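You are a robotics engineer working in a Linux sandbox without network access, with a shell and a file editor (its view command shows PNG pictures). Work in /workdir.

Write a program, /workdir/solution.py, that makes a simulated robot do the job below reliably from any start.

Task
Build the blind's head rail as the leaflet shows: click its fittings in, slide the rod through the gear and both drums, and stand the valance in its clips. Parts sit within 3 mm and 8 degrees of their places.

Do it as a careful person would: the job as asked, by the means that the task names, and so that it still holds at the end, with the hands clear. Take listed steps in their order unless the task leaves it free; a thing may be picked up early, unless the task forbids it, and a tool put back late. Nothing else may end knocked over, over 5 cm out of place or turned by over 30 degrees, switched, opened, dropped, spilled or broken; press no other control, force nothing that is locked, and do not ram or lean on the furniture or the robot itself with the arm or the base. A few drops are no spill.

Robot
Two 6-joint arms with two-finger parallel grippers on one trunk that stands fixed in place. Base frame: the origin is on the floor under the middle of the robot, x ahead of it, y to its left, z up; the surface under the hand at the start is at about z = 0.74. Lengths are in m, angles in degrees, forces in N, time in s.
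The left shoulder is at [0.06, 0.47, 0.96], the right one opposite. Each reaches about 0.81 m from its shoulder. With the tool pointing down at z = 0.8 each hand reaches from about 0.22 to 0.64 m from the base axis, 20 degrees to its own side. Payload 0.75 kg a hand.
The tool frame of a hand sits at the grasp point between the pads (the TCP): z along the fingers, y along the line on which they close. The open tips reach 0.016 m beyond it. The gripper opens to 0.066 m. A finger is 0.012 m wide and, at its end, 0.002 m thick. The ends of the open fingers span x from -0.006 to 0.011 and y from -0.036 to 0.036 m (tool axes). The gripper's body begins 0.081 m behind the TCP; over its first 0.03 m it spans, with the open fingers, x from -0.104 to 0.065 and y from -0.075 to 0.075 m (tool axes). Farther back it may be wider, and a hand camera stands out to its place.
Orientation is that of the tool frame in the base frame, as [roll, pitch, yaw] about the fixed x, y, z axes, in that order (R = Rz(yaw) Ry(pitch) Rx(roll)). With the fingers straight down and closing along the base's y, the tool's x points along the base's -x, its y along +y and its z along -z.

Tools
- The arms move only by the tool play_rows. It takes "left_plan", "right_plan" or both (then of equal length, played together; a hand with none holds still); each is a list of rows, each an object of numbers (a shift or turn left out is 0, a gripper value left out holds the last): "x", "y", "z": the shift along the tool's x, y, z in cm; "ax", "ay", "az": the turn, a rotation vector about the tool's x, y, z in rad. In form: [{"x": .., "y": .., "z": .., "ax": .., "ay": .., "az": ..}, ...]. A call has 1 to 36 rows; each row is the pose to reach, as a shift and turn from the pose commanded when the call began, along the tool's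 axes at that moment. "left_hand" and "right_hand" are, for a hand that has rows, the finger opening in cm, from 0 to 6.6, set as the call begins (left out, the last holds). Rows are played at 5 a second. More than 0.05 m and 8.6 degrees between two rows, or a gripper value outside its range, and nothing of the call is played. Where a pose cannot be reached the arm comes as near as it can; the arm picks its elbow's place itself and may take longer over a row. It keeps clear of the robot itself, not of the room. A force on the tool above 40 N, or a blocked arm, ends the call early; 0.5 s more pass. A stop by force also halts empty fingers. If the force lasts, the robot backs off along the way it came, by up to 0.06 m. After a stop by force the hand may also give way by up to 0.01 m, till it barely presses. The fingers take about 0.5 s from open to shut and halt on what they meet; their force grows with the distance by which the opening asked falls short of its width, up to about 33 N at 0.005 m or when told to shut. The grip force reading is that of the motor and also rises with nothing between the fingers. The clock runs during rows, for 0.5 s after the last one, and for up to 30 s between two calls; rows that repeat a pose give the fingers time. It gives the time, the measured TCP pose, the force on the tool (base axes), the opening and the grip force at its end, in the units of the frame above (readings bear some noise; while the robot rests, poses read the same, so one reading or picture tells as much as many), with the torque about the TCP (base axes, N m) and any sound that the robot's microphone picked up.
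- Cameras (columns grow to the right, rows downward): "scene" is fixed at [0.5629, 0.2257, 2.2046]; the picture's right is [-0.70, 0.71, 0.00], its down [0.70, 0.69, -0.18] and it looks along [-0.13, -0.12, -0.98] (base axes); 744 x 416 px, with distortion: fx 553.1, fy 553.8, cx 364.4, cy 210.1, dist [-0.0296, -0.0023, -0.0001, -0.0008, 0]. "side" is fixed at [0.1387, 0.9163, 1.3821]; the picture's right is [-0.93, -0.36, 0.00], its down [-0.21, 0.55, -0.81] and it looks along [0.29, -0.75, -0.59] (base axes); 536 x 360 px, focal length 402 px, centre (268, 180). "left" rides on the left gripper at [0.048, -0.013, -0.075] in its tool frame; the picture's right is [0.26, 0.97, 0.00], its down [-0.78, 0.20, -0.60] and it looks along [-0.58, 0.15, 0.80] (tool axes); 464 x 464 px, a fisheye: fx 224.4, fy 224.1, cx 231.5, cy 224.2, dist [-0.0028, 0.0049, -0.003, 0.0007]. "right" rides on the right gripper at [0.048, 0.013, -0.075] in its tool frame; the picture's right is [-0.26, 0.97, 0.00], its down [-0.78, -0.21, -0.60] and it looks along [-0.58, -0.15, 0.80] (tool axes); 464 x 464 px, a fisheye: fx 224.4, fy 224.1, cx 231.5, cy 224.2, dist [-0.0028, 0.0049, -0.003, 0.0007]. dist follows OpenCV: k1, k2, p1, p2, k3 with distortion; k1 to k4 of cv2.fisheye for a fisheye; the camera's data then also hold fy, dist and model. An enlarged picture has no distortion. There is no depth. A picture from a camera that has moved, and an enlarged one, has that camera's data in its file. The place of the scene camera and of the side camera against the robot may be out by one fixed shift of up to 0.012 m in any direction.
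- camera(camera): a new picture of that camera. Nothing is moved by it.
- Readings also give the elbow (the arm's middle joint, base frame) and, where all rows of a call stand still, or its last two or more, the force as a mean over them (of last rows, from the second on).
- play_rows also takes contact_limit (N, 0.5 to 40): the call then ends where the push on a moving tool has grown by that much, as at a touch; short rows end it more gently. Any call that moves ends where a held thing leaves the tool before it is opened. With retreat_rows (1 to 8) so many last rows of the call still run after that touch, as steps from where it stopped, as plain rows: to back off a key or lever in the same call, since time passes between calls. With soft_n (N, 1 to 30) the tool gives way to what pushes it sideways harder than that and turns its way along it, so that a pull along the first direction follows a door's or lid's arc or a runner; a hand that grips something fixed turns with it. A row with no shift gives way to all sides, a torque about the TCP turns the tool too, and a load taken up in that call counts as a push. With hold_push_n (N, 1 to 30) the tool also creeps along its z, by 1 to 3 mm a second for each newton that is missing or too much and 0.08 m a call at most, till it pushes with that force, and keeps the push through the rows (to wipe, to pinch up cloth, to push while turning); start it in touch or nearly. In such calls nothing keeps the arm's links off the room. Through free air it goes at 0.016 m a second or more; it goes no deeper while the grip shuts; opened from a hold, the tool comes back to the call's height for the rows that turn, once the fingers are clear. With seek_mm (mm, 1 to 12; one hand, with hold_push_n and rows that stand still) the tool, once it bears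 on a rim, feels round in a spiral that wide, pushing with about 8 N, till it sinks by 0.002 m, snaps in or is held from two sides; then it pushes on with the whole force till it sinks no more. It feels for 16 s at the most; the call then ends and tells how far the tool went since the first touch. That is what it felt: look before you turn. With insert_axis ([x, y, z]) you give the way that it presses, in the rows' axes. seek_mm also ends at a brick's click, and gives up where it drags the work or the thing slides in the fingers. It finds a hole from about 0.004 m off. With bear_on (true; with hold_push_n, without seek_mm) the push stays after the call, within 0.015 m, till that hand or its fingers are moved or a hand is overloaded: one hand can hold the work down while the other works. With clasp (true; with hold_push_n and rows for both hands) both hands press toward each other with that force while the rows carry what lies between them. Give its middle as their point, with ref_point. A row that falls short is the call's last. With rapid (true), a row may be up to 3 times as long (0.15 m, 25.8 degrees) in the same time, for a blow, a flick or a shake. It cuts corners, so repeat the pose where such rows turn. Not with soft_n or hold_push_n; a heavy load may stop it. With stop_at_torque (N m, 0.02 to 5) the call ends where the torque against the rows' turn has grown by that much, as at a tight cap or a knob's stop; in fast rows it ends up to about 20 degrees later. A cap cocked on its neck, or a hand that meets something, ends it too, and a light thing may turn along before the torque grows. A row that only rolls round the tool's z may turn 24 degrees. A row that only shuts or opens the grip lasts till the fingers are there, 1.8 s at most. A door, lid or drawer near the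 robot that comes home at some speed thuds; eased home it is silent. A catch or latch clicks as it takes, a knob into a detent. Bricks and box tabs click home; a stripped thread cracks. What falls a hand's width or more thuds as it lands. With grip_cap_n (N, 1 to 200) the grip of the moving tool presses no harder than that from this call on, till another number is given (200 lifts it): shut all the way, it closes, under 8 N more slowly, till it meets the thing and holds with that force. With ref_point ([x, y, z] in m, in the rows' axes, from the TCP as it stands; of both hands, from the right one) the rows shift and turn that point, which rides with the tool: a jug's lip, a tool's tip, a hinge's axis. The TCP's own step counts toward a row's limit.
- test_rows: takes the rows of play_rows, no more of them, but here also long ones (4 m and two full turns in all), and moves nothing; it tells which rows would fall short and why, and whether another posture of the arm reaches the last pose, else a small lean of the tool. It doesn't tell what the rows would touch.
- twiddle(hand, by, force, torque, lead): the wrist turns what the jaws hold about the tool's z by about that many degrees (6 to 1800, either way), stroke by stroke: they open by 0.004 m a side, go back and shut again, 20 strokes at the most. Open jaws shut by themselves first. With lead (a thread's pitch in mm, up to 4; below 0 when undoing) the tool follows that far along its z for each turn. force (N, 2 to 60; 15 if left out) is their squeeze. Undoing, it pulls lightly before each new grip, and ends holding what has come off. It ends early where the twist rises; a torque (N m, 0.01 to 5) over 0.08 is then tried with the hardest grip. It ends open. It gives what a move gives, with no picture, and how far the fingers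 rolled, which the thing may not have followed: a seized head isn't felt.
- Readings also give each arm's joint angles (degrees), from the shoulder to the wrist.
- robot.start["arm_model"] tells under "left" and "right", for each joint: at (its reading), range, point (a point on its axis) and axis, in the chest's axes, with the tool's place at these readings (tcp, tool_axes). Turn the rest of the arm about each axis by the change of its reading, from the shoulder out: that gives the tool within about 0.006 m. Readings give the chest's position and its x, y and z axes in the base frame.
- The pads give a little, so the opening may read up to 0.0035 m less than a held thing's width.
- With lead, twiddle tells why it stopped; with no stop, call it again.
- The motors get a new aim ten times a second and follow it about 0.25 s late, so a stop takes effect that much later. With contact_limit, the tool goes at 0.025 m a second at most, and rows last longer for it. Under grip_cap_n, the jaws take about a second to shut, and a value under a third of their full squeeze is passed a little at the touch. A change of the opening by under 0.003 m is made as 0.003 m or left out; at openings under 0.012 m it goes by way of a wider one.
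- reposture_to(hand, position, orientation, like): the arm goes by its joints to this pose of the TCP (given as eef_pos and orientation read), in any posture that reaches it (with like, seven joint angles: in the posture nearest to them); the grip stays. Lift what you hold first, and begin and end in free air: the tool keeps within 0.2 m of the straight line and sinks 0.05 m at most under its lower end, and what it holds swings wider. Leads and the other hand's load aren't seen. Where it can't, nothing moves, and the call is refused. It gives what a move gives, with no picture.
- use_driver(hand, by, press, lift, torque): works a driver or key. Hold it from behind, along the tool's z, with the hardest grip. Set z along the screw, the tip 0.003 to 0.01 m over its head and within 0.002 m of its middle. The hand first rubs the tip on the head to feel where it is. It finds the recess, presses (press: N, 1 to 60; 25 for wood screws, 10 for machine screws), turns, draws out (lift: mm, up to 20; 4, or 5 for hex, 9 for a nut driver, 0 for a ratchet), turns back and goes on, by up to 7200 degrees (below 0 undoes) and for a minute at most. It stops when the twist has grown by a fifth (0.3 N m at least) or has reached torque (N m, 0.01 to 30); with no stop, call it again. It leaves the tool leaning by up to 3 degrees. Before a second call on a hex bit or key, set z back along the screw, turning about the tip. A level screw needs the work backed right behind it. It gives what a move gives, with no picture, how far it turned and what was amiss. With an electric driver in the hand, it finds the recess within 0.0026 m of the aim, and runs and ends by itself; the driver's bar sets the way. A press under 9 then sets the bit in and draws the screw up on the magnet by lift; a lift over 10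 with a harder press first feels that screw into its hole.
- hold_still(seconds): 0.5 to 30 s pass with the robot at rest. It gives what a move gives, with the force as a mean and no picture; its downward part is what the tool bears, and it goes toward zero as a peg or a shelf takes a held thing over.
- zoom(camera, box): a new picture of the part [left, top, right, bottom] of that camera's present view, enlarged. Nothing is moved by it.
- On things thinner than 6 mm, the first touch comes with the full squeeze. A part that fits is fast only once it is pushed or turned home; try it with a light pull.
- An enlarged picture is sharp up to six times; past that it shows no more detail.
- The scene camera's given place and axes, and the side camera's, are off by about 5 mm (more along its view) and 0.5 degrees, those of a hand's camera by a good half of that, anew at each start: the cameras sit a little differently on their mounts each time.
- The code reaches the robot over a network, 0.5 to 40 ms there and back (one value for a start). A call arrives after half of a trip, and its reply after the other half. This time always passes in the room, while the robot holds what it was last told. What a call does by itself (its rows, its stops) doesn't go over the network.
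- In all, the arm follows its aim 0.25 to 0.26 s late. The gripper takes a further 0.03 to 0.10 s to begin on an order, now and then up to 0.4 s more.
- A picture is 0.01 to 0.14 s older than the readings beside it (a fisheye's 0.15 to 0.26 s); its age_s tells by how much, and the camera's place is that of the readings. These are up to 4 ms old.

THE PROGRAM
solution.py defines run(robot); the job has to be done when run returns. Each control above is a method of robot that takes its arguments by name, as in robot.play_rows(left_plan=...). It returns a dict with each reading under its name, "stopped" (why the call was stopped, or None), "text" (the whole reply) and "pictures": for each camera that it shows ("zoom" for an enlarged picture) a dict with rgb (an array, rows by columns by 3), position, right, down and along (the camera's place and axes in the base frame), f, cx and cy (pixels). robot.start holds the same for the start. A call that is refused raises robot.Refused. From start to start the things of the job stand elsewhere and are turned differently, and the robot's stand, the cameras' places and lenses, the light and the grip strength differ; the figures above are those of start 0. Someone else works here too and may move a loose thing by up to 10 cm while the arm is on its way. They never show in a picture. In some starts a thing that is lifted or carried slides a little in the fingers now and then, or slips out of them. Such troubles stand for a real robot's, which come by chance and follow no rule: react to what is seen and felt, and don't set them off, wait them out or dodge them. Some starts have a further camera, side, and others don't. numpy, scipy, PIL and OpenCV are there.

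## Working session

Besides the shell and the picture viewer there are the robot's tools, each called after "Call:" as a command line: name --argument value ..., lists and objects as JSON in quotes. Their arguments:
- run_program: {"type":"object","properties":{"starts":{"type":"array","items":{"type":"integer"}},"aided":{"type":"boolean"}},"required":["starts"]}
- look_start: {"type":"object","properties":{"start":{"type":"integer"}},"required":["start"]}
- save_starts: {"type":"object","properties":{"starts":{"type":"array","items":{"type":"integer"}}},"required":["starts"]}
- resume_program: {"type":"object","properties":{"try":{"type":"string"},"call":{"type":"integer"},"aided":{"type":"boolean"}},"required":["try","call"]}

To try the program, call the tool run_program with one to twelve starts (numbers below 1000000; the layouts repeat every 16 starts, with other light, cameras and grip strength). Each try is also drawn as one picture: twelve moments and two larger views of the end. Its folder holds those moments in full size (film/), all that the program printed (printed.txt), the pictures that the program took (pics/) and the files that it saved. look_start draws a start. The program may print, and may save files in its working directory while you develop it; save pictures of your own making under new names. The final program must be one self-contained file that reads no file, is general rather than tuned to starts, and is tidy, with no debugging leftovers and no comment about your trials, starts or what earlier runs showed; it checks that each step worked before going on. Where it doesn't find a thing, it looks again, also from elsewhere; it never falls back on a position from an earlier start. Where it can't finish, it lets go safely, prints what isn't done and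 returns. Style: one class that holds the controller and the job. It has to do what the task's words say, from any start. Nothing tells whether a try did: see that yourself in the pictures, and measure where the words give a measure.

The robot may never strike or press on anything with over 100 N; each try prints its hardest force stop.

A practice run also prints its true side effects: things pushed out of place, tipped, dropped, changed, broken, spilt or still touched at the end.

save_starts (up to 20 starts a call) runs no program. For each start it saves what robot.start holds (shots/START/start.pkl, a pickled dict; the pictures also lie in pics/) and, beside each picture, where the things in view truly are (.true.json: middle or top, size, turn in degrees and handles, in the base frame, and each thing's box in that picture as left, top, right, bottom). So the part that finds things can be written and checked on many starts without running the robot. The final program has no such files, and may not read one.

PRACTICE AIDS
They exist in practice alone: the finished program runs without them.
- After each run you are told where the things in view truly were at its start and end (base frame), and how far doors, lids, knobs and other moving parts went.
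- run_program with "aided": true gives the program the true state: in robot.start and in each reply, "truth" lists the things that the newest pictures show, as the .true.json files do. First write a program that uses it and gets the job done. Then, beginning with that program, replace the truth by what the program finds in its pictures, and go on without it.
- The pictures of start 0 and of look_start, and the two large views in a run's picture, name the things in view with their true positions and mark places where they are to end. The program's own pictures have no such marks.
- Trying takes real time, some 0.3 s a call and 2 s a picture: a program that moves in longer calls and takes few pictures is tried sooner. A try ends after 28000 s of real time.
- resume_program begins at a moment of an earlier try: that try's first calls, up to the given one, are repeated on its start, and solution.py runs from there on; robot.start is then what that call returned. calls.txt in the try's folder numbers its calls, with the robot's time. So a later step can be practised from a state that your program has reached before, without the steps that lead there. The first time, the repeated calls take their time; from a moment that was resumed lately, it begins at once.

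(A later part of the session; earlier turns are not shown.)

```bash
cd /workdir; cat src/p_plan.py src/o_see.py
```

```text
    # ------------------------------------------------------------ planning

    def obstacles(self, but=()):
        return [(thing.kind.body, self.place(thing)) for thing in self.things
                if thing not in but and not thing.lost] + [(PLATFORM, np.eye(4))]

    def posture_cost(self, arm, tools):
        """What it costs to bring the tool to these poses from above."""
        lean = np.arccos(np.clip(-tools[..., 2, 2], -1, 1)) / (45 * DEG)
        return (np.maximum(*(strain(arm.chain, self.joints_for(arm, shift(z=up) @ tools)) for up in (0, 70)))
                + 0.6 * lean ** 2 + np.where(np.abs(tools[..., 2, 1]) < 0.36, 8 * tools[..., 2, 1] ** 2, np.inf))

    def ill_luck(self, tools):
        """What it costs to bring the tool to poses like those in which something has gone wrong."""
        return sum(2.0 * (np.abs((tools - tool) @ TIP * (1, 1, 1, 30)).max((-1, -2)) < 0.2) for tool in self.mishaps)

    @staticmethod
    def opening_for(tool, width, obstacles, own, least):
        """The best opening with which to come down around a thing or to leave it, and what its tightness costs."""
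        shut, best = hand_room(tool, width, obstacles), (np.inf, width)
        for slack in (16 * MM, 10 * MM, 6 * MM, 3.5 * MM):
            opening = min(max(width + slack, 0.0125), OPEN)
            if shut > 0.3 * MM and slack >= least:
                room = min(shut, hand_room(tool, opening, obstacles))
                around = min(hand_room(shift(z=up) @ tool, opening, [own]) for up in (0, 8, 16))
                if min(room, around) > 0.3 * MM:
                    tight = (max(1 - room / (4 * MM), 0) ** 2 * 1.5 + max(1 - around / least, 0) ** 2)
                    best = min(best, (tight - slack, opening))
        return best

    def table_grid(self, step):
        """Points just above the table, as far as it is known from what stood on it."""
        edges = ConvexHull(self.table_marks[self.table_marks[:, 2] < TABLE + 0.01, :2]).equations
        grid = box(np.arange(*WORK_AREA[:2], step), np.arange(*WORK_AREA[2:], step), (TABLE + 0.003,))
        return grid[(grid[:, :2] @ edges[:, :2].T + edges[:, 2]).max(1) < -0.03]

    def free_spots(self, thing, most=24):
        """Places on the table where there is room to put this small thing down."""
        others, grid, spots = self.obstacles([thing]), self.table_grid(0.01), []
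        room = np.minimum(clearance(grid, others, 0.08), clearance(grid + 0.015 * Z, others, 0.08))
        room -= thing.kind.body.radius + 0.004
        while len(spots) < most and room.max() > 0:
            spots.append(grid[np.argmax(room - 0.01 * np.linalg.norm(grid - self.place(self.rail)[:3, 3], axis=1) - (room <= 0))])
            room[np.linalg.norm(grid - spots[-1], axis=1) < 0.05] = -1
        return np.array(spots).reshape(-1, 3) * (1, 1, 0) + TABLE * Z

    def stations(self, thing):
        """Poses in which the thing can wait for a new grip: one list for each of its rests, then those on the board's fin."""
        spots, board = self.free_spots(thing), self.thing_of(BOARD)
        lying = [[pose(spot) @ turn(Z, yaw) @ rest for spot in spots for yaw in range(0, 360, 20)]
                 for rest in thing.kind.rests[:thing.kind.steady]]
        hanging = [self.place(board) @ frame for frame in ON_FIN if thing.kind is CLIP and not board.lost]
        others = self.obstacles([thing, board])
        return [*lying, [frame for frame in hanging if clearance(apply(frame, thing.kind.body.corners), others).min() > 0.008]]

    def ways_to_hold(self, thing, rough):
        """The thing's tools, widths, costs and twists: of its proper grips, then of twisted ones or of the one it is in."""
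        ways = [thing.kind.grips]
        if thing.parent in self.arms:
            twist = np.cross(Y, thing.frame[:3, np.argmax(np.abs(thing.frame[1, :3]))])
            ways.append(Record(tools=[inverse(thing.frame)], widths=[thing.parent.gripped], costs=[0], twists=[twist]))
        elif rough:
            more = twisted(thing.kind.grips)
            near = np.isfinite([self.posture_cost(arm, self.place(thing) @ more.tools) for arm in self.arms]).any(0)
            ways.append(Record(**{key: values[near] for key, values in vars(more).items()}))
        return [np.concatenate([getattr(way, key) for way in ways]) for key in ('tools', 'widths', 'costs', 'twists')]

    def plan(self, thing, goals, detours=False, rough=False):
        """The first leg of the cheapest way to bring the thing into one of these poses, or None.

        With detours, a way may put the thing down a few times, to turn it over or to pass it to the other hand.
        A hold is an arm with a grip at a station, which is a pose of the thing; station 0 is where the thing is now.
        """
        kind, holder = thing.kind, thing.parent if thing.parent in self.arms else None
        tools, widths, costs, twists = self.ways_to_hold(thing, rough)
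        square = np.linalg.norm(twists, axis=1) < (20 if kind.long else 7.5) * DEG
        groups = [[self.place(thing)], goals, *(self.stations(thing) if detours else [[]])]
        stations, holds, first = np.array([frame for frames in groups for frame in frames]), [], 0
        for frames in filter(len, groups):
            room = np.array([[hand_room(frames[0] @ tool, width, [], care) for care in (1, 2.5)] for tool, width in zip(tools, widths)])
            room[-1] += bool(holder) * DROP
            usable = np.flatnonzero((room[:, 0] > MM) & (square | (frames is not goals and frames is not groups[-1])))
            extra = costs / 2 + np.maximum(-room[:, 1], 0) / (4 * MM) + 0.5 * (frames is groups[-1])
            poses = np.array(frames)[:, None] @ tools[usable]
            for side, arm in enumerate(self.arms):
                cost = self.posture_cost(arm, poses) + self.ill_luck(poses) + extra[usable]
                at, grip = np.nonzero(np.isfinite(cost))
                holds.append(np.array([first + at, 2 * usable[grip] + side, cost[at, grip]]))
            first += len(frames)
        holds = np.hstack(holds)
        if holder:
            holds = np.column_stack([(0, 2 * len(tools) - 2 + self.arms.index(holder), 0), holds[:, holds[0] > 0]])
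        at, grip, cost = holds[0].astype(int), holds[1].astype(int), holds[2]
        final, hangs = (at > 0) & (at <= len(goals)), at >= len(stations) - len(groups[-1])
        obstacles, openings = self.obstacles([thing]), {0: None} if holder else {}

        def examine(k):
            frame, way = stations[at[k]], grip[k] // 2
            if holder and way == len(tools) - 1 and frame[2, 3] < TABLE + 0.06:
                frame = pose(np.clip(1.5 * MM - hand_room(frame @ tools[way], widths[way], []), 0, DROP) * Z) @ frame
            tight, openings[k] = self.opening_for(frame @ tools[way], widths[way], obstacles, (kind.body, frame),
                                                  (3 if final[k] else 5) * MM)
            cost[k] += tight

        def cheapest(values, keys):
            return np.flatnonzero(keys)[np.argmin(values[keys])]

        for k in np.flatnonzero(at <= len(goals))[bool(holder):] if detours else ():
            examine(k)
        for _ in range(2000):
            taken, legs = np.where(at == 0, cost, np.inf), []
            for _ in range(4 if detours else 1):
                by_grip, by_station = np.full(2 * len(tools), np.inf), np.full(len(stations), np.inf)
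                np.minimum.at(by_grip, grip, taken)
                put = by_grip[grip] + cost
                legs.append((taken, put))
                np.minimum.at(by_station, at, np.where(at > len(goals), put, np.inf))
                taken = by_station[at] + cost + 1.5
            totals = [put[final].min(initial=np.inf) for _, put in legs]
            if not np.isfinite(min(totals)):
                return None
            way, ends = [], final
            for taken, put in legs[np.argmin(totals)::-1]:
                way.insert(0, cheapest(put, ends))
                way.insert(0, cheapest(taken, grip == grip[way[0]]))
                ends = at == at[way[0]]
            fresh = [k for k in way if k not in openings]
            if not fresh:
                (pick, put), used = way[:2], grip[way[0]] // 2
                return Record(arm=self.arms[grip[pick] % 2], grip=tools[used], width=widths[used], twist=twists[used],
                              opening=openings[pick], frame=stations[at[put]], release=openings[put], final=final[put],
                              hangs=hangs[put], cost=min(totals), legs=len(way) // 2,
                              sweep=np.vstack([hand_points(stations[at[k]] @ tools[grip[k] // 2], openings[k] or 0) for k in way]))
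            for k in set(fresh):
                examine(k)
        return None

    def next_leg(self, thing, goals):
        direct = self.plan(thing, goals)
        if direct and direct.cost < 2.5:
            return direct
        return self.plan(thing, goals, True) or (None if thing.parent in self.arms else self.plan(thing, goals, True, True))

    def in_the_way(self, thing, goals):
        """The loose things that keep this one from its goals, and the points that the hand would sweep without them."""
        loose = [other for other in self.things if other.kind in (*FITTINGS, VALANCE) and other.step is None
                 and other is not thing and not other.lost]
        for other in loose:
            other.lost = True
        leg = self.next_leg(thing, goals)
        for other in loose:
            other.lost = False
        if leg is None:
            return [], None
        rooms = [clearance(leg.sweep, [(other.kind.body, self.place(other))], 0.03).min() for other in loose]
        return [loose[k] for k in np.argsort(rooms) if rooms[k] < 0.025], leg.sweep

    def places_aside(self, thing, sweep):
        """Poses on the table in which this loose thing is out of the hand's sweep."""
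        if thing.kind is VALANCE:
            return self.standing_places(thing)
        rest = max(thing.kind.rests[:thing.kind.steady], key=lambda rest: rest[2, :3] @ self.place(thing)[2, :3])
        return [pose(spot) @ turn(Z, yaw) @ rest for spot in self.free_spots(thing, 60) for yaw in range(0, 360, 20)
                if np.linalg.norm((sweep - spot)[:, :2], axis=1).min() > 0.05]

    def rail_move(self):
        """A short way along the table that brings the rail's seats better within reach, or None if none is needed."""
        rail, others = self.place(self.rail), self.obstacles([self.rail])
        seats = apply(rail, [step.seat[:3, 3] for step in STEPS if step.kind in (GEAR, LOCK, CRADLE)])
        outline = apply(rail, box(np.linspace(-0.222, 0.222, 75), (-0.028, -0.014, 0, 0.014, 0.028), (0.004,)))

        def stretch(move):
            reach = np.min([np.linalg.norm((seats + move - arm.chain.shoulder)[:, :2], axis=1) for arm in self.arms], axis=0)
            return np.linalg.norm(np.maximum(reach - 0.6, 0)) + 0.1 * np.linalg.norm(move)

        def rooms(move):
            return np.array([clearance(outline + move, [other], 0.022).min() for other in others])

        here = np.zeros(3)
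        for move in sorted(box(np.arange(-0.04, 0.001, 0.004), np.arange(-0.04, 0.041, 0.004), (0,)), key=stretch):
            if stretch(move) < stretch(here) - 0.012 and np.linalg.norm(move) <= 0.04 and (rooms(move) > rooms(here) - MM).all():
                return move
        return None

    def standing_places(self, valance):
        """Poses in which the valance stands free on the table, as far from other things as can be."""
        others, grid = self.obstacles([valance]), self.table_grid(0.02)
        line = box(np.linspace(-0.225, 0.225, 31), (0,), (0.003, 0.03, 0.05))
        frames = [pose((x, y, TABLE)) @ turn(Z, yaw) for x, y, _ in grid for yaw in range(0, 180, 15)]
        frames = [frame for frame in frames if np.isfinite(self.posture_cost(self.arms[0], frame @ shift(z=45) @ DOWN))]
        rooms = [clearance(apply(frame, line), others, 0.07).min() for frame in frames]
        return [frames[k] for k in np.argsort(rooms)[::-1][:40] if rooms[k] > max(max(rooms) - 0.015, 0.015)]

    # ------------------------------------------------------------ looking

    def snap(self, camera, box=None):
        if box is None:
            return self.read(self.robot.camera(camera=camera))['pictures'][camera]
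        return self.read(self.robot.zoom(camera=camera, box=[int(side) for side in box]))['pictures']['zoom']

    def close_up(self, arm, middle):
        """An enlarged picture from the hand's camera around this point."""
        point, size = apply(inverse(self.place(arm.camera)), middle), np.array(arm.lens['rgb'].shape[1::-1])
        part = size * np.clip(0.12 / np.linalg.norm(point), 0.2, 0.5)
        corner = np.clip(project(arm.lens, point) - part / 2, 0, size - part)
        return self.snap(arm.name, (*corner, *(corner + part)))

    def look(self, arm, things, middle=None, more=3, least=0.3):
        """Measures these things, and some around them, with the hand's camera; enlarged if a middle is given."""
        picture = self.snap(arm.name) if middle is None else self.close_up(arm, middle)
        if not arm.held and arm.finger_views < 12:
            arm.finger_views += 1
            self.measure(picture, arm.camera, self.fingers(arm))
        others = [thing for thing in self.things if thing not in things and not thing.lost and thing.kind is not LEAFLET]
        shown = np.array([self.in_view(picture, arm.camera, thing) for thing in others])
        together = things + [others[k] for k in np.argsort(-shown)[:more] if shown[k] > 80]
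        for thing in things:
            behind = [other for other in together if other is not thing and other.kind.long and thing.parent in self.arms]
            self.notice_shift(self.without(picture, arm.camera, behind), arm.camera, thing)
        return self.measure(picture, arm.camera, together, least)[:len(things)] if together else []

    def without(self, picture, camera, things):
        """The picture with the edges of these things dulled, so that they aren't taken for another's."""
        fit, faint = self.fit(picture, camera, things) if things else None, prepare(picture)['faint'].copy()
        for frame, edges in zip(fit.frames, fit.samples) if fit else ():
            strokes = project(picture, apply(frame, edges.points[:, None] + edges.along[:, None] * [[-2 * MM], [2 * MM]]))
            cv2.polylines(faint, list(np.rint(strokes).astype(np.int32)), False, 300, 3)
        return dict(picture, faint=faint)

    def notice_shift(self, picture, camera, thing):
        """Lets the thing's pose go if the picture shows it clearly better some way off: slid in the fingers, or pushed."""
        expected, before = self.fit(picture, camera, [thing]), self.covariance.copy()
        if expected is None or expected.amount[0] < 25:
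            return
        spin = 0.2 / thing.kind.body.radius
        if thing.parent in self.arms:
            self.loosen(thing, (3, 0.2, 3, 0.5, 4 + spin / 2, 0.5), TIP[:3, 3])
        else:
            self.loosen(thing, (5, 5, 0, 0, 0, spin))
        moved = self.fit(picture, camera, [thing])
        if moved is not None and moved.found[0] > max(expected.found[0] + 0.08, 0.35) and moved.amount[0] > 0.7 * expected.amount[0]:
            self.learn(moved, [True])
        else:
            self.covariance = before

    def calibrate(self, arm):
        """Looks at the work from several sides, which shows how far the arm is from its readings."""
        for along, reach, height, roll, pitch, spin in CALIBRATION_VIEWS:
            facing = self.viewpoint(arm, apply(self.place(self.rail), (along * arm.side, 0, 0)), reach, height)
            self.go_to(arm, facing @ turn(Y, pitch) @ turn(X, -roll) @ turn(Z, spin))
            self.look(arm, [], more=10)

    # ------------------------------------------------------------ searching

    @staticmethod
    def viewpoint(arm, point, reach=0.55, height=0.15):
        """The pose in which the hand looks down on this point past its fingers, or toward it if it is out of reach."""
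        x, y, _ = point - arm.chain.shoulder
        return (pose((*arm.chain.shoulder[:2], TABLE + height)) @ turn(Z, math.atan2(y, x) / DEG)
                @ pose(np.clip(math.hypot(x, y) + 0.03, 0.25, reach) * X) @ DOWN)

    def hover_over(self, point):
        """Brings the nearer hand's camera over this point, and gives that arm."""
        arm = self.arms[int(point[1] < 0)]
        self.go_to(arm, self.viewpoint(arm, point), None if arm.held else OPEN)
        return arm

    def scene_view(self, area):
        """The table from above, with this area of it taken in enlarged pictures."""
        whole = self.snap('scene')
        camera, size = camera_pose(whole), np.array(whole['rgb'].shape[1::-1])
        pixels = project(whole, apply(inverse(camera), box(np.arange(*area[:2], 0.01), np.arange(*area[2:], 0.01), (TABLE + 0.01,))))
        pixels, pictures = pixels[((pixels > 0) & (pixels < size)).all(1)], [whole]
        tile = size * min(GRAIN * whole['f'] / (camera[2, 3] - TABLE), 1)

        def corners(values, k):
            count = math.ceil((np.ptp(values) + 6) / (tile[k] - 6))
            return np.clip(np.linspace(values.min() - 3, values.max() + 3 - tile[k], count), 0, size[k] - tile[k])

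        for top in corners(pixels[:, 1], 1) if len(pixels) else ():
            for left in corners(pixels[np.abs(pixels[:, 1] - top - tile[1] / 2) <= tile[1] / 2 + 4, 0], 0):
                pictures.append(self.snap('scene', (left, top, left + tile[0], top + tile[1])))
        return overhead([(picture, camera_pose(picture)) for picture in pictures], WORK_AREA)

    def take_note(self, thing, seen, camera):
        """Takes over a sighting. Of the poses that look alike, the one nearest to the thing's last is meant."""
        doubt = (2, 2, 3, 8, 8, 3) if seen.leaning else (2, 1, 0.1, 0.1, 0.1, 0.3) if seen.kind.long else (0.8, 0.8, 0.1, 0.1, 0.1, 2)
        twin = max(thing.kind.twins if thing.kind is PLATE else LEVEL,
                   key=lambda twin: np.trace((inverse(self.place(thing)) @ seen.frame @ twin)[:3, :3]))
        self.sighted(thing, camera, seen.frame @ twin, doubt)
        thing.lost = False

    def refind(self, view, things, hidden):
        """Finds these things anew in the scene camera's view. Those that it doesn't show are left as they were."""
        things, known = list(things), self.obstacles(things + hidden)
        sightings = find_things(view, self.place(self.scene), [thing.kind for thing in things], known)
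        pairs = [(np.linalg.norm(self.middle_of(thing) - apply(seen.frame, seen.kind.body.centre)), seen, thing)
                 for seen in sightings for thing in things if thing.kind is seen.kind]
        while pairs:
            distance, seen, thing = min(pairs, key=lambda pair: pair[0])
            pairs = [pair for pair in pairs if pair[1] is not seen and pair[2] is not thing]
            if thing.lost or (0.008 < distance < 0.15 and seen.merit > 1.8):
                self.take_note(thing, seen, self.scene)

    def survey(self):
        """Takes both arms out of the way and finds all loose things with the scene camera, the large ones first."""
        for arm in self.arms:
            self.park(arm)
        view, rest = self.scene_view((0.17, 0.78, -0.42, 0.8)), self.thing_of(REST)
        first = rest.lost
        self.refind(view, [self.rail, self.thing_of(BOARD), rest], self.things)
        for kind, frame in ON_REST if first and not rest.lost else ():
            self.restate(self.thing_of(kind), rest, frame, (1.5, 1.5, 0.3, 0.1, 0.2, 0.4))
            self.thing_of(kind).lost = False
        small = [thing for thing in self.things if thing.kind in FITTINGS and (thing.parent is None or thing.lost)]
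        self.refind(view, [thing for thing in self.things if thing.lost and thing.kind in (LEAFLET, ROD, VALANCE)], small)
        self.refind(view, small, [])

    def inspect(self, thing, spot):
        """Looks closely for the thing around this spot, in whatever way it may lie. Tells whether it is there.

        A thing whose place is known, but hidden from the hand's camera, is left as it is.
        """
        arm = self.hover_over(spot)
        if not thing.lost and self.in_view(arm.lens, arm.camera, thing) < 60:
            return True
        thing.lost = True
        self.look(arm, [])
        camera, reach = self.place(arm.camera), 0.12 + thing.kind.body.radius
        view = overhead([(self.snap(arm.name), camera), (self.close_up(arm, spot), camera)],
                        (spot[0] - reach, spot[0] + reach, spot[1] - reach, spot[1] + reach))
        for seen in find_things(view, camera_pose(view), [thing.kind], self.screens(arm.camera)):
            self.take_note(thing, seen, arm.camera)
            thing.lost = not self.look(arm, [thing], self.middle_of(thing), least=0.38)[0]
        return not thing.lost

    def search(self, thing):
        """Looks for the thing where it was last, then where the scene camera shows it, then all over the table."""
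        last = self.middle_of(thing) * (1, 1, 0) + TABLE * Z
        if self.inspect(thing, last):
            return
        self.survey()
        if not thing.lost and self.inspect(thing, self.middle_of(thing)):
            return
        spots = box((0.3, 0.46, 0.62), np.arange(-0.3, 0.6, 0.175), (TABLE,))
        if not any(self.inspect(thing, spot) for spot in spots[np.argsort(np.linalg.norm(spots - last, axis=1))]):
            self.survey()
            if thing.lost:
                raise RuntimeError(f'the {thing.kind.name} is nowhere to be seen')
```

```bash
cd /workdir; cat src/d_shapes.py src/c_arm.py
```

```text
# ---------------------------------------------------------------- the gripper (mm, in the tool's frame)

TABLE = 0.74
OPEN = 0.066
DROP = 0.004                    # how far a thing may fall, where the fingers would meet the table before it does
CRUISE = TABLE + 0.075          # the height at which the hand and its load pass over the work
TIP = shift(3.8, 0, 15.6)       # the middle between the fingertips


def finger_pieces():
    """The finger on the +y side of the shut gripper."""
    def corners(x, z, outer):
        return [(x, 0.098 * (15.65 - z) - 0.1, z), (x, outer, z)]

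    front, back = corners(19.2, -38.5, 25.7), corners(-22.9, -44.6, 28.5)
    knuckle = [p for a in np.arange(24) * math.pi / 12 for p in corners(21.1 + 7.8 * math.sin(a), 7.8 * math.cos(a) - 51.3, 24.2)]
    root = front + corners(-22.9, -44.6, 24.2) + corners(-26.3, -56, 24.2) + corners(21.1, -56, 24.2)
    return [np.vstack([box((-1.4, 9.0), (-0.1, 0.02), (15.65,)), front, back]), np.array(knuckle), np.array(root)]


def hand_probes():
    """Points on the hand's surface: their places, how they move with the opening, and the room that each needs."""
    rows = []
    for depth in (0, 2, 4.5, 7, 10, 13, 16, 20, 24, 28, 33, 38, 44, 50, 57, 65, 74, 85):
        x0, x1, y0, y1 = (np.interp(depth, (0, 54, 62, 85), side) for side in
                          ((-2, -21.5, -26, -27), (9.5, 21, 29, 27), (0, 5.3, 6, 6), (0.8, 26, 26, 24)))
        xs = np.linspace(x0, x1, 5)
        ring = [(x, y1) for x in xs] + [(x, y0) for x in xs[::2]] + [(x, (y0 + y1) / 2) for x in (x0, x1)]
        rows += [(x, side * y, 15.65 - depth, side / 2, max(depth - 25, 0) * 0.06) for x, y in ring for side in (1, -1)]
    body = [box(np.linspace(-27, 27, 4), np.linspace(-75, 75, 11), (-81,)), box((-27, 27), (-75, -38, 0, 38, 75), (-105,)),
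            box((43, 54, 65), (-24, -8, 8, 24), (-73, -90)), box((-104, -85, -66, -47), (-21, 0, 21), (-94, -125)),
            box((-35, 35), (-35, 35), (-140, -175, -215))]
    rows = np.array(rows + [(*point, 0, 5) for point in np.vstack(body)])
    return Record(points=rows[:, :3] * MM, spread=rows[:, 3:4] * Y, room=rows[:, 4] * MM)


def hand_points(tool, opening):
    return apply(tool, HAND.points + HAND.spread * opening)


def hand_room(tool, opening, obstacles, care=1.0):
    """How much room the hand has to spare in this pose."""
    points = hand_points(tool, opening)
    return (np.minimum(clearance(points, obstacles), points[:, 2] - TABLE + 1.5 * MM) - care * HAND.room).min()


FINGERS = [solid([mirrored(piece, 1, side) for piece in finger_pieces()]) for side in (1, -1)]
FINGER_ROOTS = [solid([box((-24, 19), (-side * 6, side * 22), (-81, -54))], spacing=20) for side in (1, -1)]
PALM = solid([box((-27, 30), (-75, 75), (-110, -80))], spacing=20)
HAND = hand_probes()
ARM_BASES = [barrel([(835, 112), (960, 112)], side * 470, 60, 16)[:, ::-1] for side in (1, -1)]      # with the room they need
PLATFORM = solid([box((-200, 185), (-605, 605), (780, 835)), *ARM_BASES], spacing=50)


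# ---------------------------------------------------------------- the kit (mm; x along the rail, z up)

def both_ways(piece, x=-1, y=1):
    return [piece, mirrored(piece, x, y)]


def rail_pieces():
    ribs = (-220.6, -205.2, -187.2, -157.1, -121.8, -77.7, 77.7, 121.8, 150.1, 186.3, 205.2, 220.6)
    nubs = [x + side * 10.9 for x in (-139, 0, 139) for side in (1, -1)]
    return ([box((-222, 222), (-28.5, 28.5), (0, 1.9))] + both_ways(box((-222, 222), (26.1, 28.5), (0, 39.8)), 1, -1)
            + [box((x - 1, x + 1), (-15.1, 15.1), (1.9, 7.5)) for x in ribs]
            + [box((x - 1.5, x + 1.5), (-28.5, -26.1), (39.8, 42.5)) for x in nubs])


def rest_pieces():
    blocks = [((-13, 63), (0, 6)), ((-12.9, 8.6), (6, 16)), ((-12.9, -5.3), (6, 22.2)), ((5.3, 8.6), (6, 22.2)),
              ((33.4, 39.4), (6, 25.8)), ((47.3, 53.4), (6, 25.8))]
    return [box((-110, 110), (15.2, 35), (0, 6))] + [p for ys, zs in blocks for p in both_ways(box((110, 130), ys, zs))]


def board_pieces():
    return ([box((-150, 150), (-30, 30), (0, 6)), box((-6, 144), (0, 1.8), (6, 40))]
            + [box((x - 12.5, x + 12.5), (y - 0.8, y + 0.8), (6, 8.6)) for x in (-115, -40) for y in (-12.8, 12.8)])


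def cradle_pieces():
    post = prism((15, 20), [(7.55, 3.2), (20.1, 3.2), (20.1, 34.6), (11, 34.6), (7.55, 24.7)])
    return ([box((-20, 20), (-25, 25), (0, 3.2))] + both_ways(box((15, 20), (-7.55, 7.55), (3.2, 13.4)))
            + both_ways(post) + both_ways(mirrored(post, 1, -1)))


def clip_pieces():
    span = (-7.9, 7.9)
    return [prism(span, [(-3, 0), (0, 4.1), (0, 42), (-1.4, 42), (-3, 40.4)]), box(span, (0, 6.4), (38.2, 42)),
            prism(span, [(3.3, 38.2), (6.4, 38.2), (6.4, 26.1), (4.6, 26.1), (3.3, 28.6)]), box(span, (-13.1, -3), (0, 4.1)),
            prism(span, [(-13.1, 4.1), (-10, 4.1), (-10, 16.2), (-12, 21.2), (-13.1, 21.2)])]


def resting_poses(body, twins):
    """The poses in which the body can lie on a level top, the steadiest first."""
    cells = np.random.default_rng(0).uniform(body.low, body.high, (4000, 3))
    middle = cells[piece_depths(body, cells).min(1) < 0].mean(0)
    planes, found = ConvexHull(body.corners).equations, []
    for plane in planes[np.argsort(-(planes[:, :3] @ middle + planes[:, 3]))]:
        down = plane[:3]
        if any((twin[:3, :3] @ down) @ other[2, :3] < -0.97 for _, other in found for twin in twins):
            continue
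        forth = unit(np.cross(Y if abs(down[1]) < 0.8 else Z, -down))
        frame = pose((0, 0, -plane[3]), [forth, np.cross(-down, forth), -down])
        corners = apply(frame, body.corners)
        foot = ConvexHull(corners[corners[:, 2] < 0.01 * MM, :2]).equations
        margin = -(foot[:, :2] @ apply(frame, middle)[:2] + foot[:, 2]).max()
        if margin > 0.8 * MM:
            frame[:2, 3] = -apply(frame, body.centre)[:2]
            found.append((margin / apply(frame, middle)[2], frame))
    return [frame for _, frame in sorted(found, key=lambda one: -one[0])]


def kind(name, pieces, tint, fillet=0.0, spacing=1.0, twins=(), rolls=False, count=1, rests=None, usual=1, steady=1):
    """A kind of thing. Its twins are the turns about its middle that leave it looking the same.

    Of its rests, the first `usual` are those in which it is mostly found, and the first `steady` are fit to put it down in.
    """
    body = solid(pieces, fillet, spacing)
    twins = [np.eye(4)] + [pose(body.centre) @ turn(axis, 180) @ pose(-body.centre) for axis in twins]
    return Record(name=name, body=body, tint=np.float32(tint), twins=twins, rolls=rolls, count=count, usual=usual,
                  steady=steady, long=body.radius > 0.1, rests=rests or resting_poses(body, twins))


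# A tint is a list of shades: (brightness, red, blue) against the table in logarithms, then their spreads.
WHITE = [(0.6, -0.13, 0.09, 0.4, 0.05, 0.07)]
GREY = [(0.4, -0.18, 0.16, 0.35, 0.05, 0.06)]
CREAM = [(0.67, -0.1, -0.01, 0.3, 0.04, 0.06)]
BLUE = [(0.0, -0.58, 0.52, 0.45, 0.2, 0.16)]
WOOD = [(0.4, 0.065, -0.16, 0.25, 0.04, 0.08), (-0.35, 0.2, -0.38, 0.3, 0.05, 0.1)]
BLACK = [(-0.25, -0.125, 0.125, 0.35, 0.05, 0.06), (-1.15, -0.04, 0.06, 0.3, 0.08, 0.1)]
BRASS = [(0.1, 0.04, -0.6, 0.5, 0.07, 0.2)]
ORANGE = [(0.4, 0.01, -0.18, 0.25, 0.035, 0.06), (0.5, 0.14, -0.32, 0.25, 0.06, 0.2), (-0.1, 0.29, -0.7, 0.3, 0.05, 0.18),
          (-0.85, 0.41, -1.0, 0.35, 0.08, 0.22)]

LEVEL = [np.eye(4)]
RAIL = kind('head rail', rail_pieces(), WHITE, 0.3, 1.5, rests=LEVEL)
REST = kind('rest', rest_pieces(), WOOD, 0.0, 1.5, rests=LEVEL)
BOARD = kind('board', board_pieces(), WOOD, 0.0, 1.5, rests=LEVEL)
LEAFLET = kind('leaflet', [prism((-210, 210), [(0, 0), (148, 257), (149, 256.4), (1, 0)])], WHITE, 0.0, 3.0, rests=LEVEL)
ROD = kind('tilt rod', [barrel([(-176, 1.5), (-168, 3.2), (168, 3.2), (176, 1.5)], sides=16)], GREY, 0.0, 1.5,
           rolls=True, rests=[shift(z=3)])
VALANCE = kind('valance', [box((-225, 225), (-3, 3), (0, 52))], WHITE, 0.3, 1.5, (Z,), rests=LEVEL)
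GEAR = kind('tilt gear', [box((-13, 13), (-25, 25), (0, 8.4)), barrel([(-13, 13), (13, 13)], 0, 20.6)]
            + both_ways(box((-11.2, 11.2), (10.7, 22.8), (8.4, 28.8)), 1, -1), GREY, 0.8, twins=(Z,), steady=2)
LOCK = kind('cord lock', [box((-16, 16), (-25, 25), (0, 8.3))] + both_ways(box((12.3, 16), (-20, 20), (8.3, 31.7)))
            + both_ways(barrel([(-12.3, 4.8), (12.3, 4.8)], 8.1, 23.6, 16), 1, -1), BLACK + BRASS, 0.5, twins=(Z,), steady=3)
CRADLE = kind('drum cradle', cradle_pieces(), CREAM, 0.3, twins=(Z,), count=2, steady=3)
DRUM = kind('ladder drum', [barrel([(-20, 7), (20, 7)]), barrel([(-13.5, 11.6), (-12, 13), (12, 13), (13.5, 11.6)])],
            BLUE, twins=(X, Y, Z), rolls=True, count=2, rests=[shift(z=13), shift(z=20) @ turn(Y, 90)])
COVER = kind('drum cover', [box((-21, 21), (-22, 22), (7.3, 9.7)), box((-4.9, 4.9), (-14.7, 14.7), (9.7, 19.8))]
             + both_ways(prism((15, 20), [(-9.2, 7.3), (9.2, 7.3), (-7, 0), (7, 0)])), GREY, 0.3, twins=(Z,), count=2)
PLATE = kind('end plate', [box((-5.5, 5.5), (-25.5, 25.5), (0, 36.7))], BLACK, 0.3, twins=(X, Y, Z), count=2, steady=3)
PLATE.rests.insert(1, PLATE.rests[0] @ PLATE.twins[3])
CLIP = kind('valance clip', clip_pieces(), ORANGE, 0.2, 0.7, count=3, usual=2, steady=2)
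CLIP.rests.sort(key=lambda rest: -abs(rest[2, 0]))
FITTINGS = [GEAR, LOCK, CRADLE, DRUM, COVER, PLATE, CLIP]


# ---------------------------------------------------------------- how the parts can be held, and where they go

def grips(kind, pinches):
    """All ways to hold a thing, from pinches given as (middle, closing axis, width, cost).

    Each way has the tool's pose in the thing's frame, with the fingertips a little past the pinch's middle.
    It costs more if a finger that strays a little would snag on the thing.
    """
    found = {}
    for middle, axis, width, cost in pinches:
        for twin, side, angle in itertools.product(kind.twins, (1, -1), np.arange(0, 360, 7.5)):
            closing = side * twin[:3, :3] @ axis
            forth = rotation(closing * angle * DEG) @ np.roll(axis, 1)
            tool = pose(apply(twin, np.array(middle) * MM) + 3 * MM * forth,
                        np.array([np.cross(closing, forth), closing, forth]).T) @ inverse(TIP)
            points = hand_points(tool, width * MM)
            if piece_depths(kind.body, points).min() > -0.5 * MM:
                strays = [points + 2.5 * MM * way for way in (*np.eye(3), *-np.eye(3)) if not way @ axis]
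                snags = piece_depths(kind.body, np.vstack(strays)).min() < -0.5 * MM
                found[tuple(np.round(tool, 4).flat)] = tool, width * MM, cost + 2 * snags
    tools, widths, costs = map(np.array, zip(*found.values()))
    return Record(tools=tools, widths=widths, costs=costs, twists=np.zeros((len(tools), 3)))


def twisted(ways):
    """These grips with the fingers askew on the thing: not fit for placing it exactly, but they reach more."""
    rows = []
    for tool, width, cost in zip(ways.tools, ways.widths, ways.costs):
        for roll, degrees in itertools.product((1, 2), (-38, -26, -16, -8, 8, 16, 26, 38)):
            twist, span = np.roll(tool[:3, 1], roll) * degrees * DEG, (width + 0.01 * math.sin(abs(degrees) * DEG)) / math.cos(degrees * DEG)
            if span < OPEN - 5 * MM:
                rows.append((nudge(tool @ TIP, (0, 0, 0, *twist)) @ inverse(TIP), span, cost + 2 + abs(degrees) / 8, twist @ tool[:3, :3]))
    return Record(**dict(zip(('tools', 'widths', 'costs', 'twists'), map(np.array, zip(*rows)))))


GEAR.grips = grips(GEAR, [((0, 0, 14), X, 26, 0), ((0, 0, 27), X, 26, 0.6), ((0, 0, 19), Y, 45.6, 0)])
LOCK.grips = grips(LOCK, [((0, 0, 18), X, 32, 0), ((0, 0, 26), X, 32, 0.4), ((0, 0, 4.2), Y, 50, 1)])
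CRADLE.grips = grips(CRADLE, [((0, 0, 11), X, 40, 0), ((0, 13, 20), X, 40, 0.7), ((0, 14.5, 28), X, 40, 1.2),
                              ((17.5, 0, 18), Y, 40.2, 2)])
DRUM.grips = grips(DRUM, [((0, 0, 0), Y, 26, 0), ((4.5, 0, 0), Y, 26, 0.5), ((0, 0, 0), X, 40, 2)])
COVER.grips = grips(COVER, [((0, 0, 16), X, 9.8, 0), ((0, 0, 16), Y, 29.4, 0.3), ((0, 0, 18), X, 9.8, 0.8), ((0, 0, 18), Y, 29.4, 1),
                            ((0, 0, 8.5), Y, 44, 1.5), ((0, 0, 6), X, 42, 2)])
PLATE.grips = grips(PLATE, [((0, 0, 22), X, 11, 0), ((0, 0, 30), X, 11, 0.4), ((0, 0, 18.35), Y, 51, 0.3),
                            ((1.5, 0, 22), Y, 51, 0), ((0, 0, 18.35), Z, 36.7, 0.5)])
CLIP.grips = grips(CLIP, [((0, 1.7, 34), Y, 9.4, 0), ((2, 1.7, 36), Y, 9.4, 0.3), ((-2, 1.7, 36), Y, 9.4, 0.3),
                          ((0, -6.55, 11), Y, 13.1, 1), ((0, -1, 21), Z, 42, 2)])
VALANCE.grips = grips(VALANCE, [((x, 0, 45), Y, 6, x / 60) for x in (0, 30, 60)])
RAIL.grips = grips(RAIL, [((x, -27.3, 34), Y, 2.4, abs(x) / 60) for x in (-90, -60, -30, 30, 60, 90)])


def rod_grips(places, rolls, leans):
    """Ways to hold the rod from above, with the hand leaning toward its rear end."""
    ways = np.array(list(itertools.product(places, rolls, leans)))
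    tools = [shift(x) @ turn(X, roll) @ turn(Y, -lean) @ DOWN @ shift(z=4) @ inverse(TIP) for x, roll, lean in ways]
    return Record(tools=np.array(tools), widths=np.full(len(ways), 6 * MM), costs=np.abs(ways[:, 0] + 25) / 100, twists=0 * ways)


ROD.grips = rod_grips((0, -25, -50), range(-45, 46, 15), range(0, 46, 5))


def rail_presses():
    """Poses in which the shut fingers hold the rail down: by the right cover's knob, or by its floor near the right end."""
    turns = [turn(Z, way) @ turn(Y, lean) @ turn(Z, yaw) @ DOWN
             for way in range(-90, 1, 15) for lean in range(0, 46, 9) for yaw in range(0, 360, 15)]
    spots = (99.8, 0, 50.4), (213, 0, 1.9), (193, 0, 1.9), (193, 16, 1.9), (211, 18, 1.9)
    return np.array([shift(x, y, z + 5.2 * abs(tool[2, 0])) @ tool @ inverse(TIP) for x, y, z in spots for tool in turns])


RAIL_PRESSES = rail_presses()
ROD_PUSHES = np.array([turn(X, roll) @ turn(Y, -lean) @ turn(Z, 90 * side) @ DOWN @ shift(0, 3 * side, 6.5) @ inverse(TIP)
                       for roll in range(-30, 31, 5) for lean in (5, 10, 15) for side in (1, -1)])      # from its rear end
ROD_TIP, ROD_AXIS = 176, 23.7
HOLES = (-185, -120, 80)        # where the holes of the gear and of the drums begin along the rail
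ON_REST = [(ROD, shift(0, 0, 19)), (VALANCE, shift(0, 43.3, 6))]
ON_FIN = [shift(x, 0.9, 6) @ turn(Z, yaw) @ shift(y=-1.9) for x in range(15, 130, 18) for yaw in (0, 180)]     # for clips
FIN_GATES = ((34, -2), (8, 0))
DRUM_DROP = 5                   # a drum is let go this far above its seat, which leaves the fingers more room


def leaflet_steps():
    """Each step has a kind of thing, its seat on the rail, and the gates on its way down to there.

    A gate is a narrow gap: how high above its seat the thing is when it gets there, and how far aside it should be.
    """
    inside = ((37, 0), (4.5, 0))
    rows = [('the', GEAR, (-172.2, 0, 3), inside), ('the', LOCK, (168.2, 0, 3), inside)]
    for kind, z, gates in ((CRADLE, 3, inside), (DRUM, 23.8, ((16, 0),)), (COVER, 30.6, ((7, 0),))):
        rows += [('the left', kind, (-99.8, 0, z), gates), ('the right', kind, (99.8, 0, z), gates)]
    rows += [('the', ROD, (-24, 0, ROD_AXIS), ()), ('the left', PLATE, (-213, 0, 3), inside), ('the right', PLATE, (213, 0, 3), inside)]
    rows += [(which, CLIP, (x, -28.5, 1.6), ((38, -2), (13, 0))) for which, x in (('the left', -139), ('the middle', 0), ('the right', 139))]
    rows += [('the', VALANCE, (0, -35, 5.7), ((38, -3), (17, 0.5)))]
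    return [Record(name=f'{which} {kind.name}', kind=kind, seat=shift(*place), gates=gates, clicks=kind not in (DRUM, ROD, VALANCE))
            for which, kind, place, gates in rows]


STEPS = leaflet_steps()


# ---------------------------------------------------------------- the arms: turning base, shoulder, elbow, ball wrist

USED_JOINTS = [0, 1, 3, 4, 5, 6]
FRICTION = np.array([0.30, 0.58, 0.40, 0.10, 0.10, 0.35]) * DEG     # how far a moving joint trails its aim
GIVE = np.array([1.33, 0.21, 0.24, 0.90, 0.45, 5.00]) * DEG         # how far a joint yields to 1 N m
DOWN = pose(axes=np.diag([-1.0, 1.0, -1.0]))


def arm_chain(model, chest):
    """An arm's measures, with joint angles that count in the same sense on both sides."""
    points, side = np.array(model['point']), math.copysign(1, model['axis'][0][2])
    signs, upper = np.array([side, 1, 1, side, 1, side]), points[3] - points[1]
    limits = np.array(model['range'])[USED_JOINTS] * signs[:, None] * DEG
    return Record(signs=signs, shoulder=np.asarray(chest) + points[1], upper=np.linalg.norm(upper),
                  fore=np.linalg.norm(points[5] - points[3]), hand=np.linalg.norm(model['tcp'] - points[5]),
                  kink=math.atan2(upper @ np.cross(model['axis'][1], Z), upper[2]) - model['at'][1] * DEG,
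                  low=limits.min(1), high=limits.max(1))


def spin_y(angle):
    c, s = math.cos(angle), math.sin(angle)
    return np.array([[c, 0, s], [0, 1, 0], [-s, 0, c]])


def spin_z(angle):
    c, s = math.cos(angle), math.sin(angle)
    return np.array([[c, -s, 0], [s, c, 0], [0, 0, 1]])


def links(chain, q):
    """The tool's pose, and for each joint its axis and a point on it."""
    base = spin_z(q[0])
    elbow = chain.shoulder + (base @ spin_y(q[1] + chain.kink))[:, 2] * chain.upper
    fore = base @ spin_y(q[1] + q[2])
    wrist = elbow + fore[:, 2] * chain.fore
    rolled = fore @ spin_z(q[3])
    tool = rolled @ spin_y(q[4]) @ spin_z(q[5])
    axes = np.array([Z, base[:, 1], base[:, 1], fore[:, 2], rolled[:, 1], tool[:, 2]])
    points = np.array([chain.shoulder, chain.shoulder, elbow, wrist, wrist, wrist])
    return pose(wrist + tool[:, 2] * chain.hand, tool), axes, points


def forward(chain, q):
    return links(chain, q)[0]


def joint_rates(chain, q, point):
    """How each joint nudges a frame at this point that rides on the tool."""
    _, axes, points = links(chain, q)
    return np.vstack([np.cross(axes, point - points).T, axes.T])


def solve_joints(chain, tools):
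    """The joints for tool poses, elbow up and wrist bent down, limits aside. Out of reach, the arm is stretched."""
    x, y, z = np.moveaxis(tools[..., :3, 3] - tools[..., :3, 2] * chain.hand - chain.shoulder, -1, 0)
    bend = np.arccos(np.clip((x * x + y * y + z * z - chain.upper ** 2 - chain.fore ** 2) / (2 * chain.upper * chain.fore), -1, 1))
    swing = np.arctan2(y, x)
    lean = np.arctan2(np.hypot(x, y), z) - np.arctan2(np.sin(bend), chain.upper / chain.fore + np.cos(bend))
    (c0, c1), (s0, s1) = np.cos([swing, lean + bend])[..., None], np.sin([swing, lean + bend])[..., None]
    out, up = c0 * tools[..., 0, :3] + s0 * tools[..., 1, :3], tools[..., 2, :3]
    u, v, w = c1 * out - s1 * up, c0 * tools[..., 1, :3] - s0 * tools[..., 0, :3], s1 * out + c1 * up
    return np.stack([swing, lean - chain.kink, bend + chain.kink, np.arctan2(v[..., 2], u[..., 2]),
                     np.arccos(np.clip(w[..., 2], -1, 1)), np.arctan2(w[..., 1], -w[..., 0])], -1)


def strain(chain, q):
    """How awkward these postures are; infinite for those that leave no room to correct."""
    low, high = chain.low + 8 * DEG, chain.high - 8 * DEG
    low[[0, 2, 4]], high[:2] = (-100 * DEG, 16 * DEG + chain.kink, 13 * DEG), (100 * DEG, chain.high[1] - 2.5 * DEG)
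    spare = np.minimum(q - low, high - q).min(-1)
    return np.where(spare > 0, np.maximum(1 - spare / (22 * DEG), 0) ** 2 + np.maximum(1 - spare / (4 * DEG), 0), np.inf)


def sag(chain, q):
    """How far the arm's own weight bends each joint past its aim."""
    tool, axes, points = links(chain, q)
    shoulder, _, elbow, wrist = points[:4]
    hand = wrist + 0.105 * tool[:3, 2] - 0.007 * tool[:3, 0]
    weights = np.array([[0, 0, 0], [5.6, 5.0, 4.9], [0, 5.0, 4.9], [0, 0, 4.9], [0, 0, 4.9], [0, 0, 4.9]])
    centres = np.array([shoulder + 0.67 * (elbow - shoulder), elbow + 0.62 * (wrist - elbow), hand])
    levers = weights @ centres - weights.sum(1, keepdims=True) * points
    return GIVE * (axes[:, 1] * levers[:, 0] - axes[:, 0] * levers[:, 1])
```

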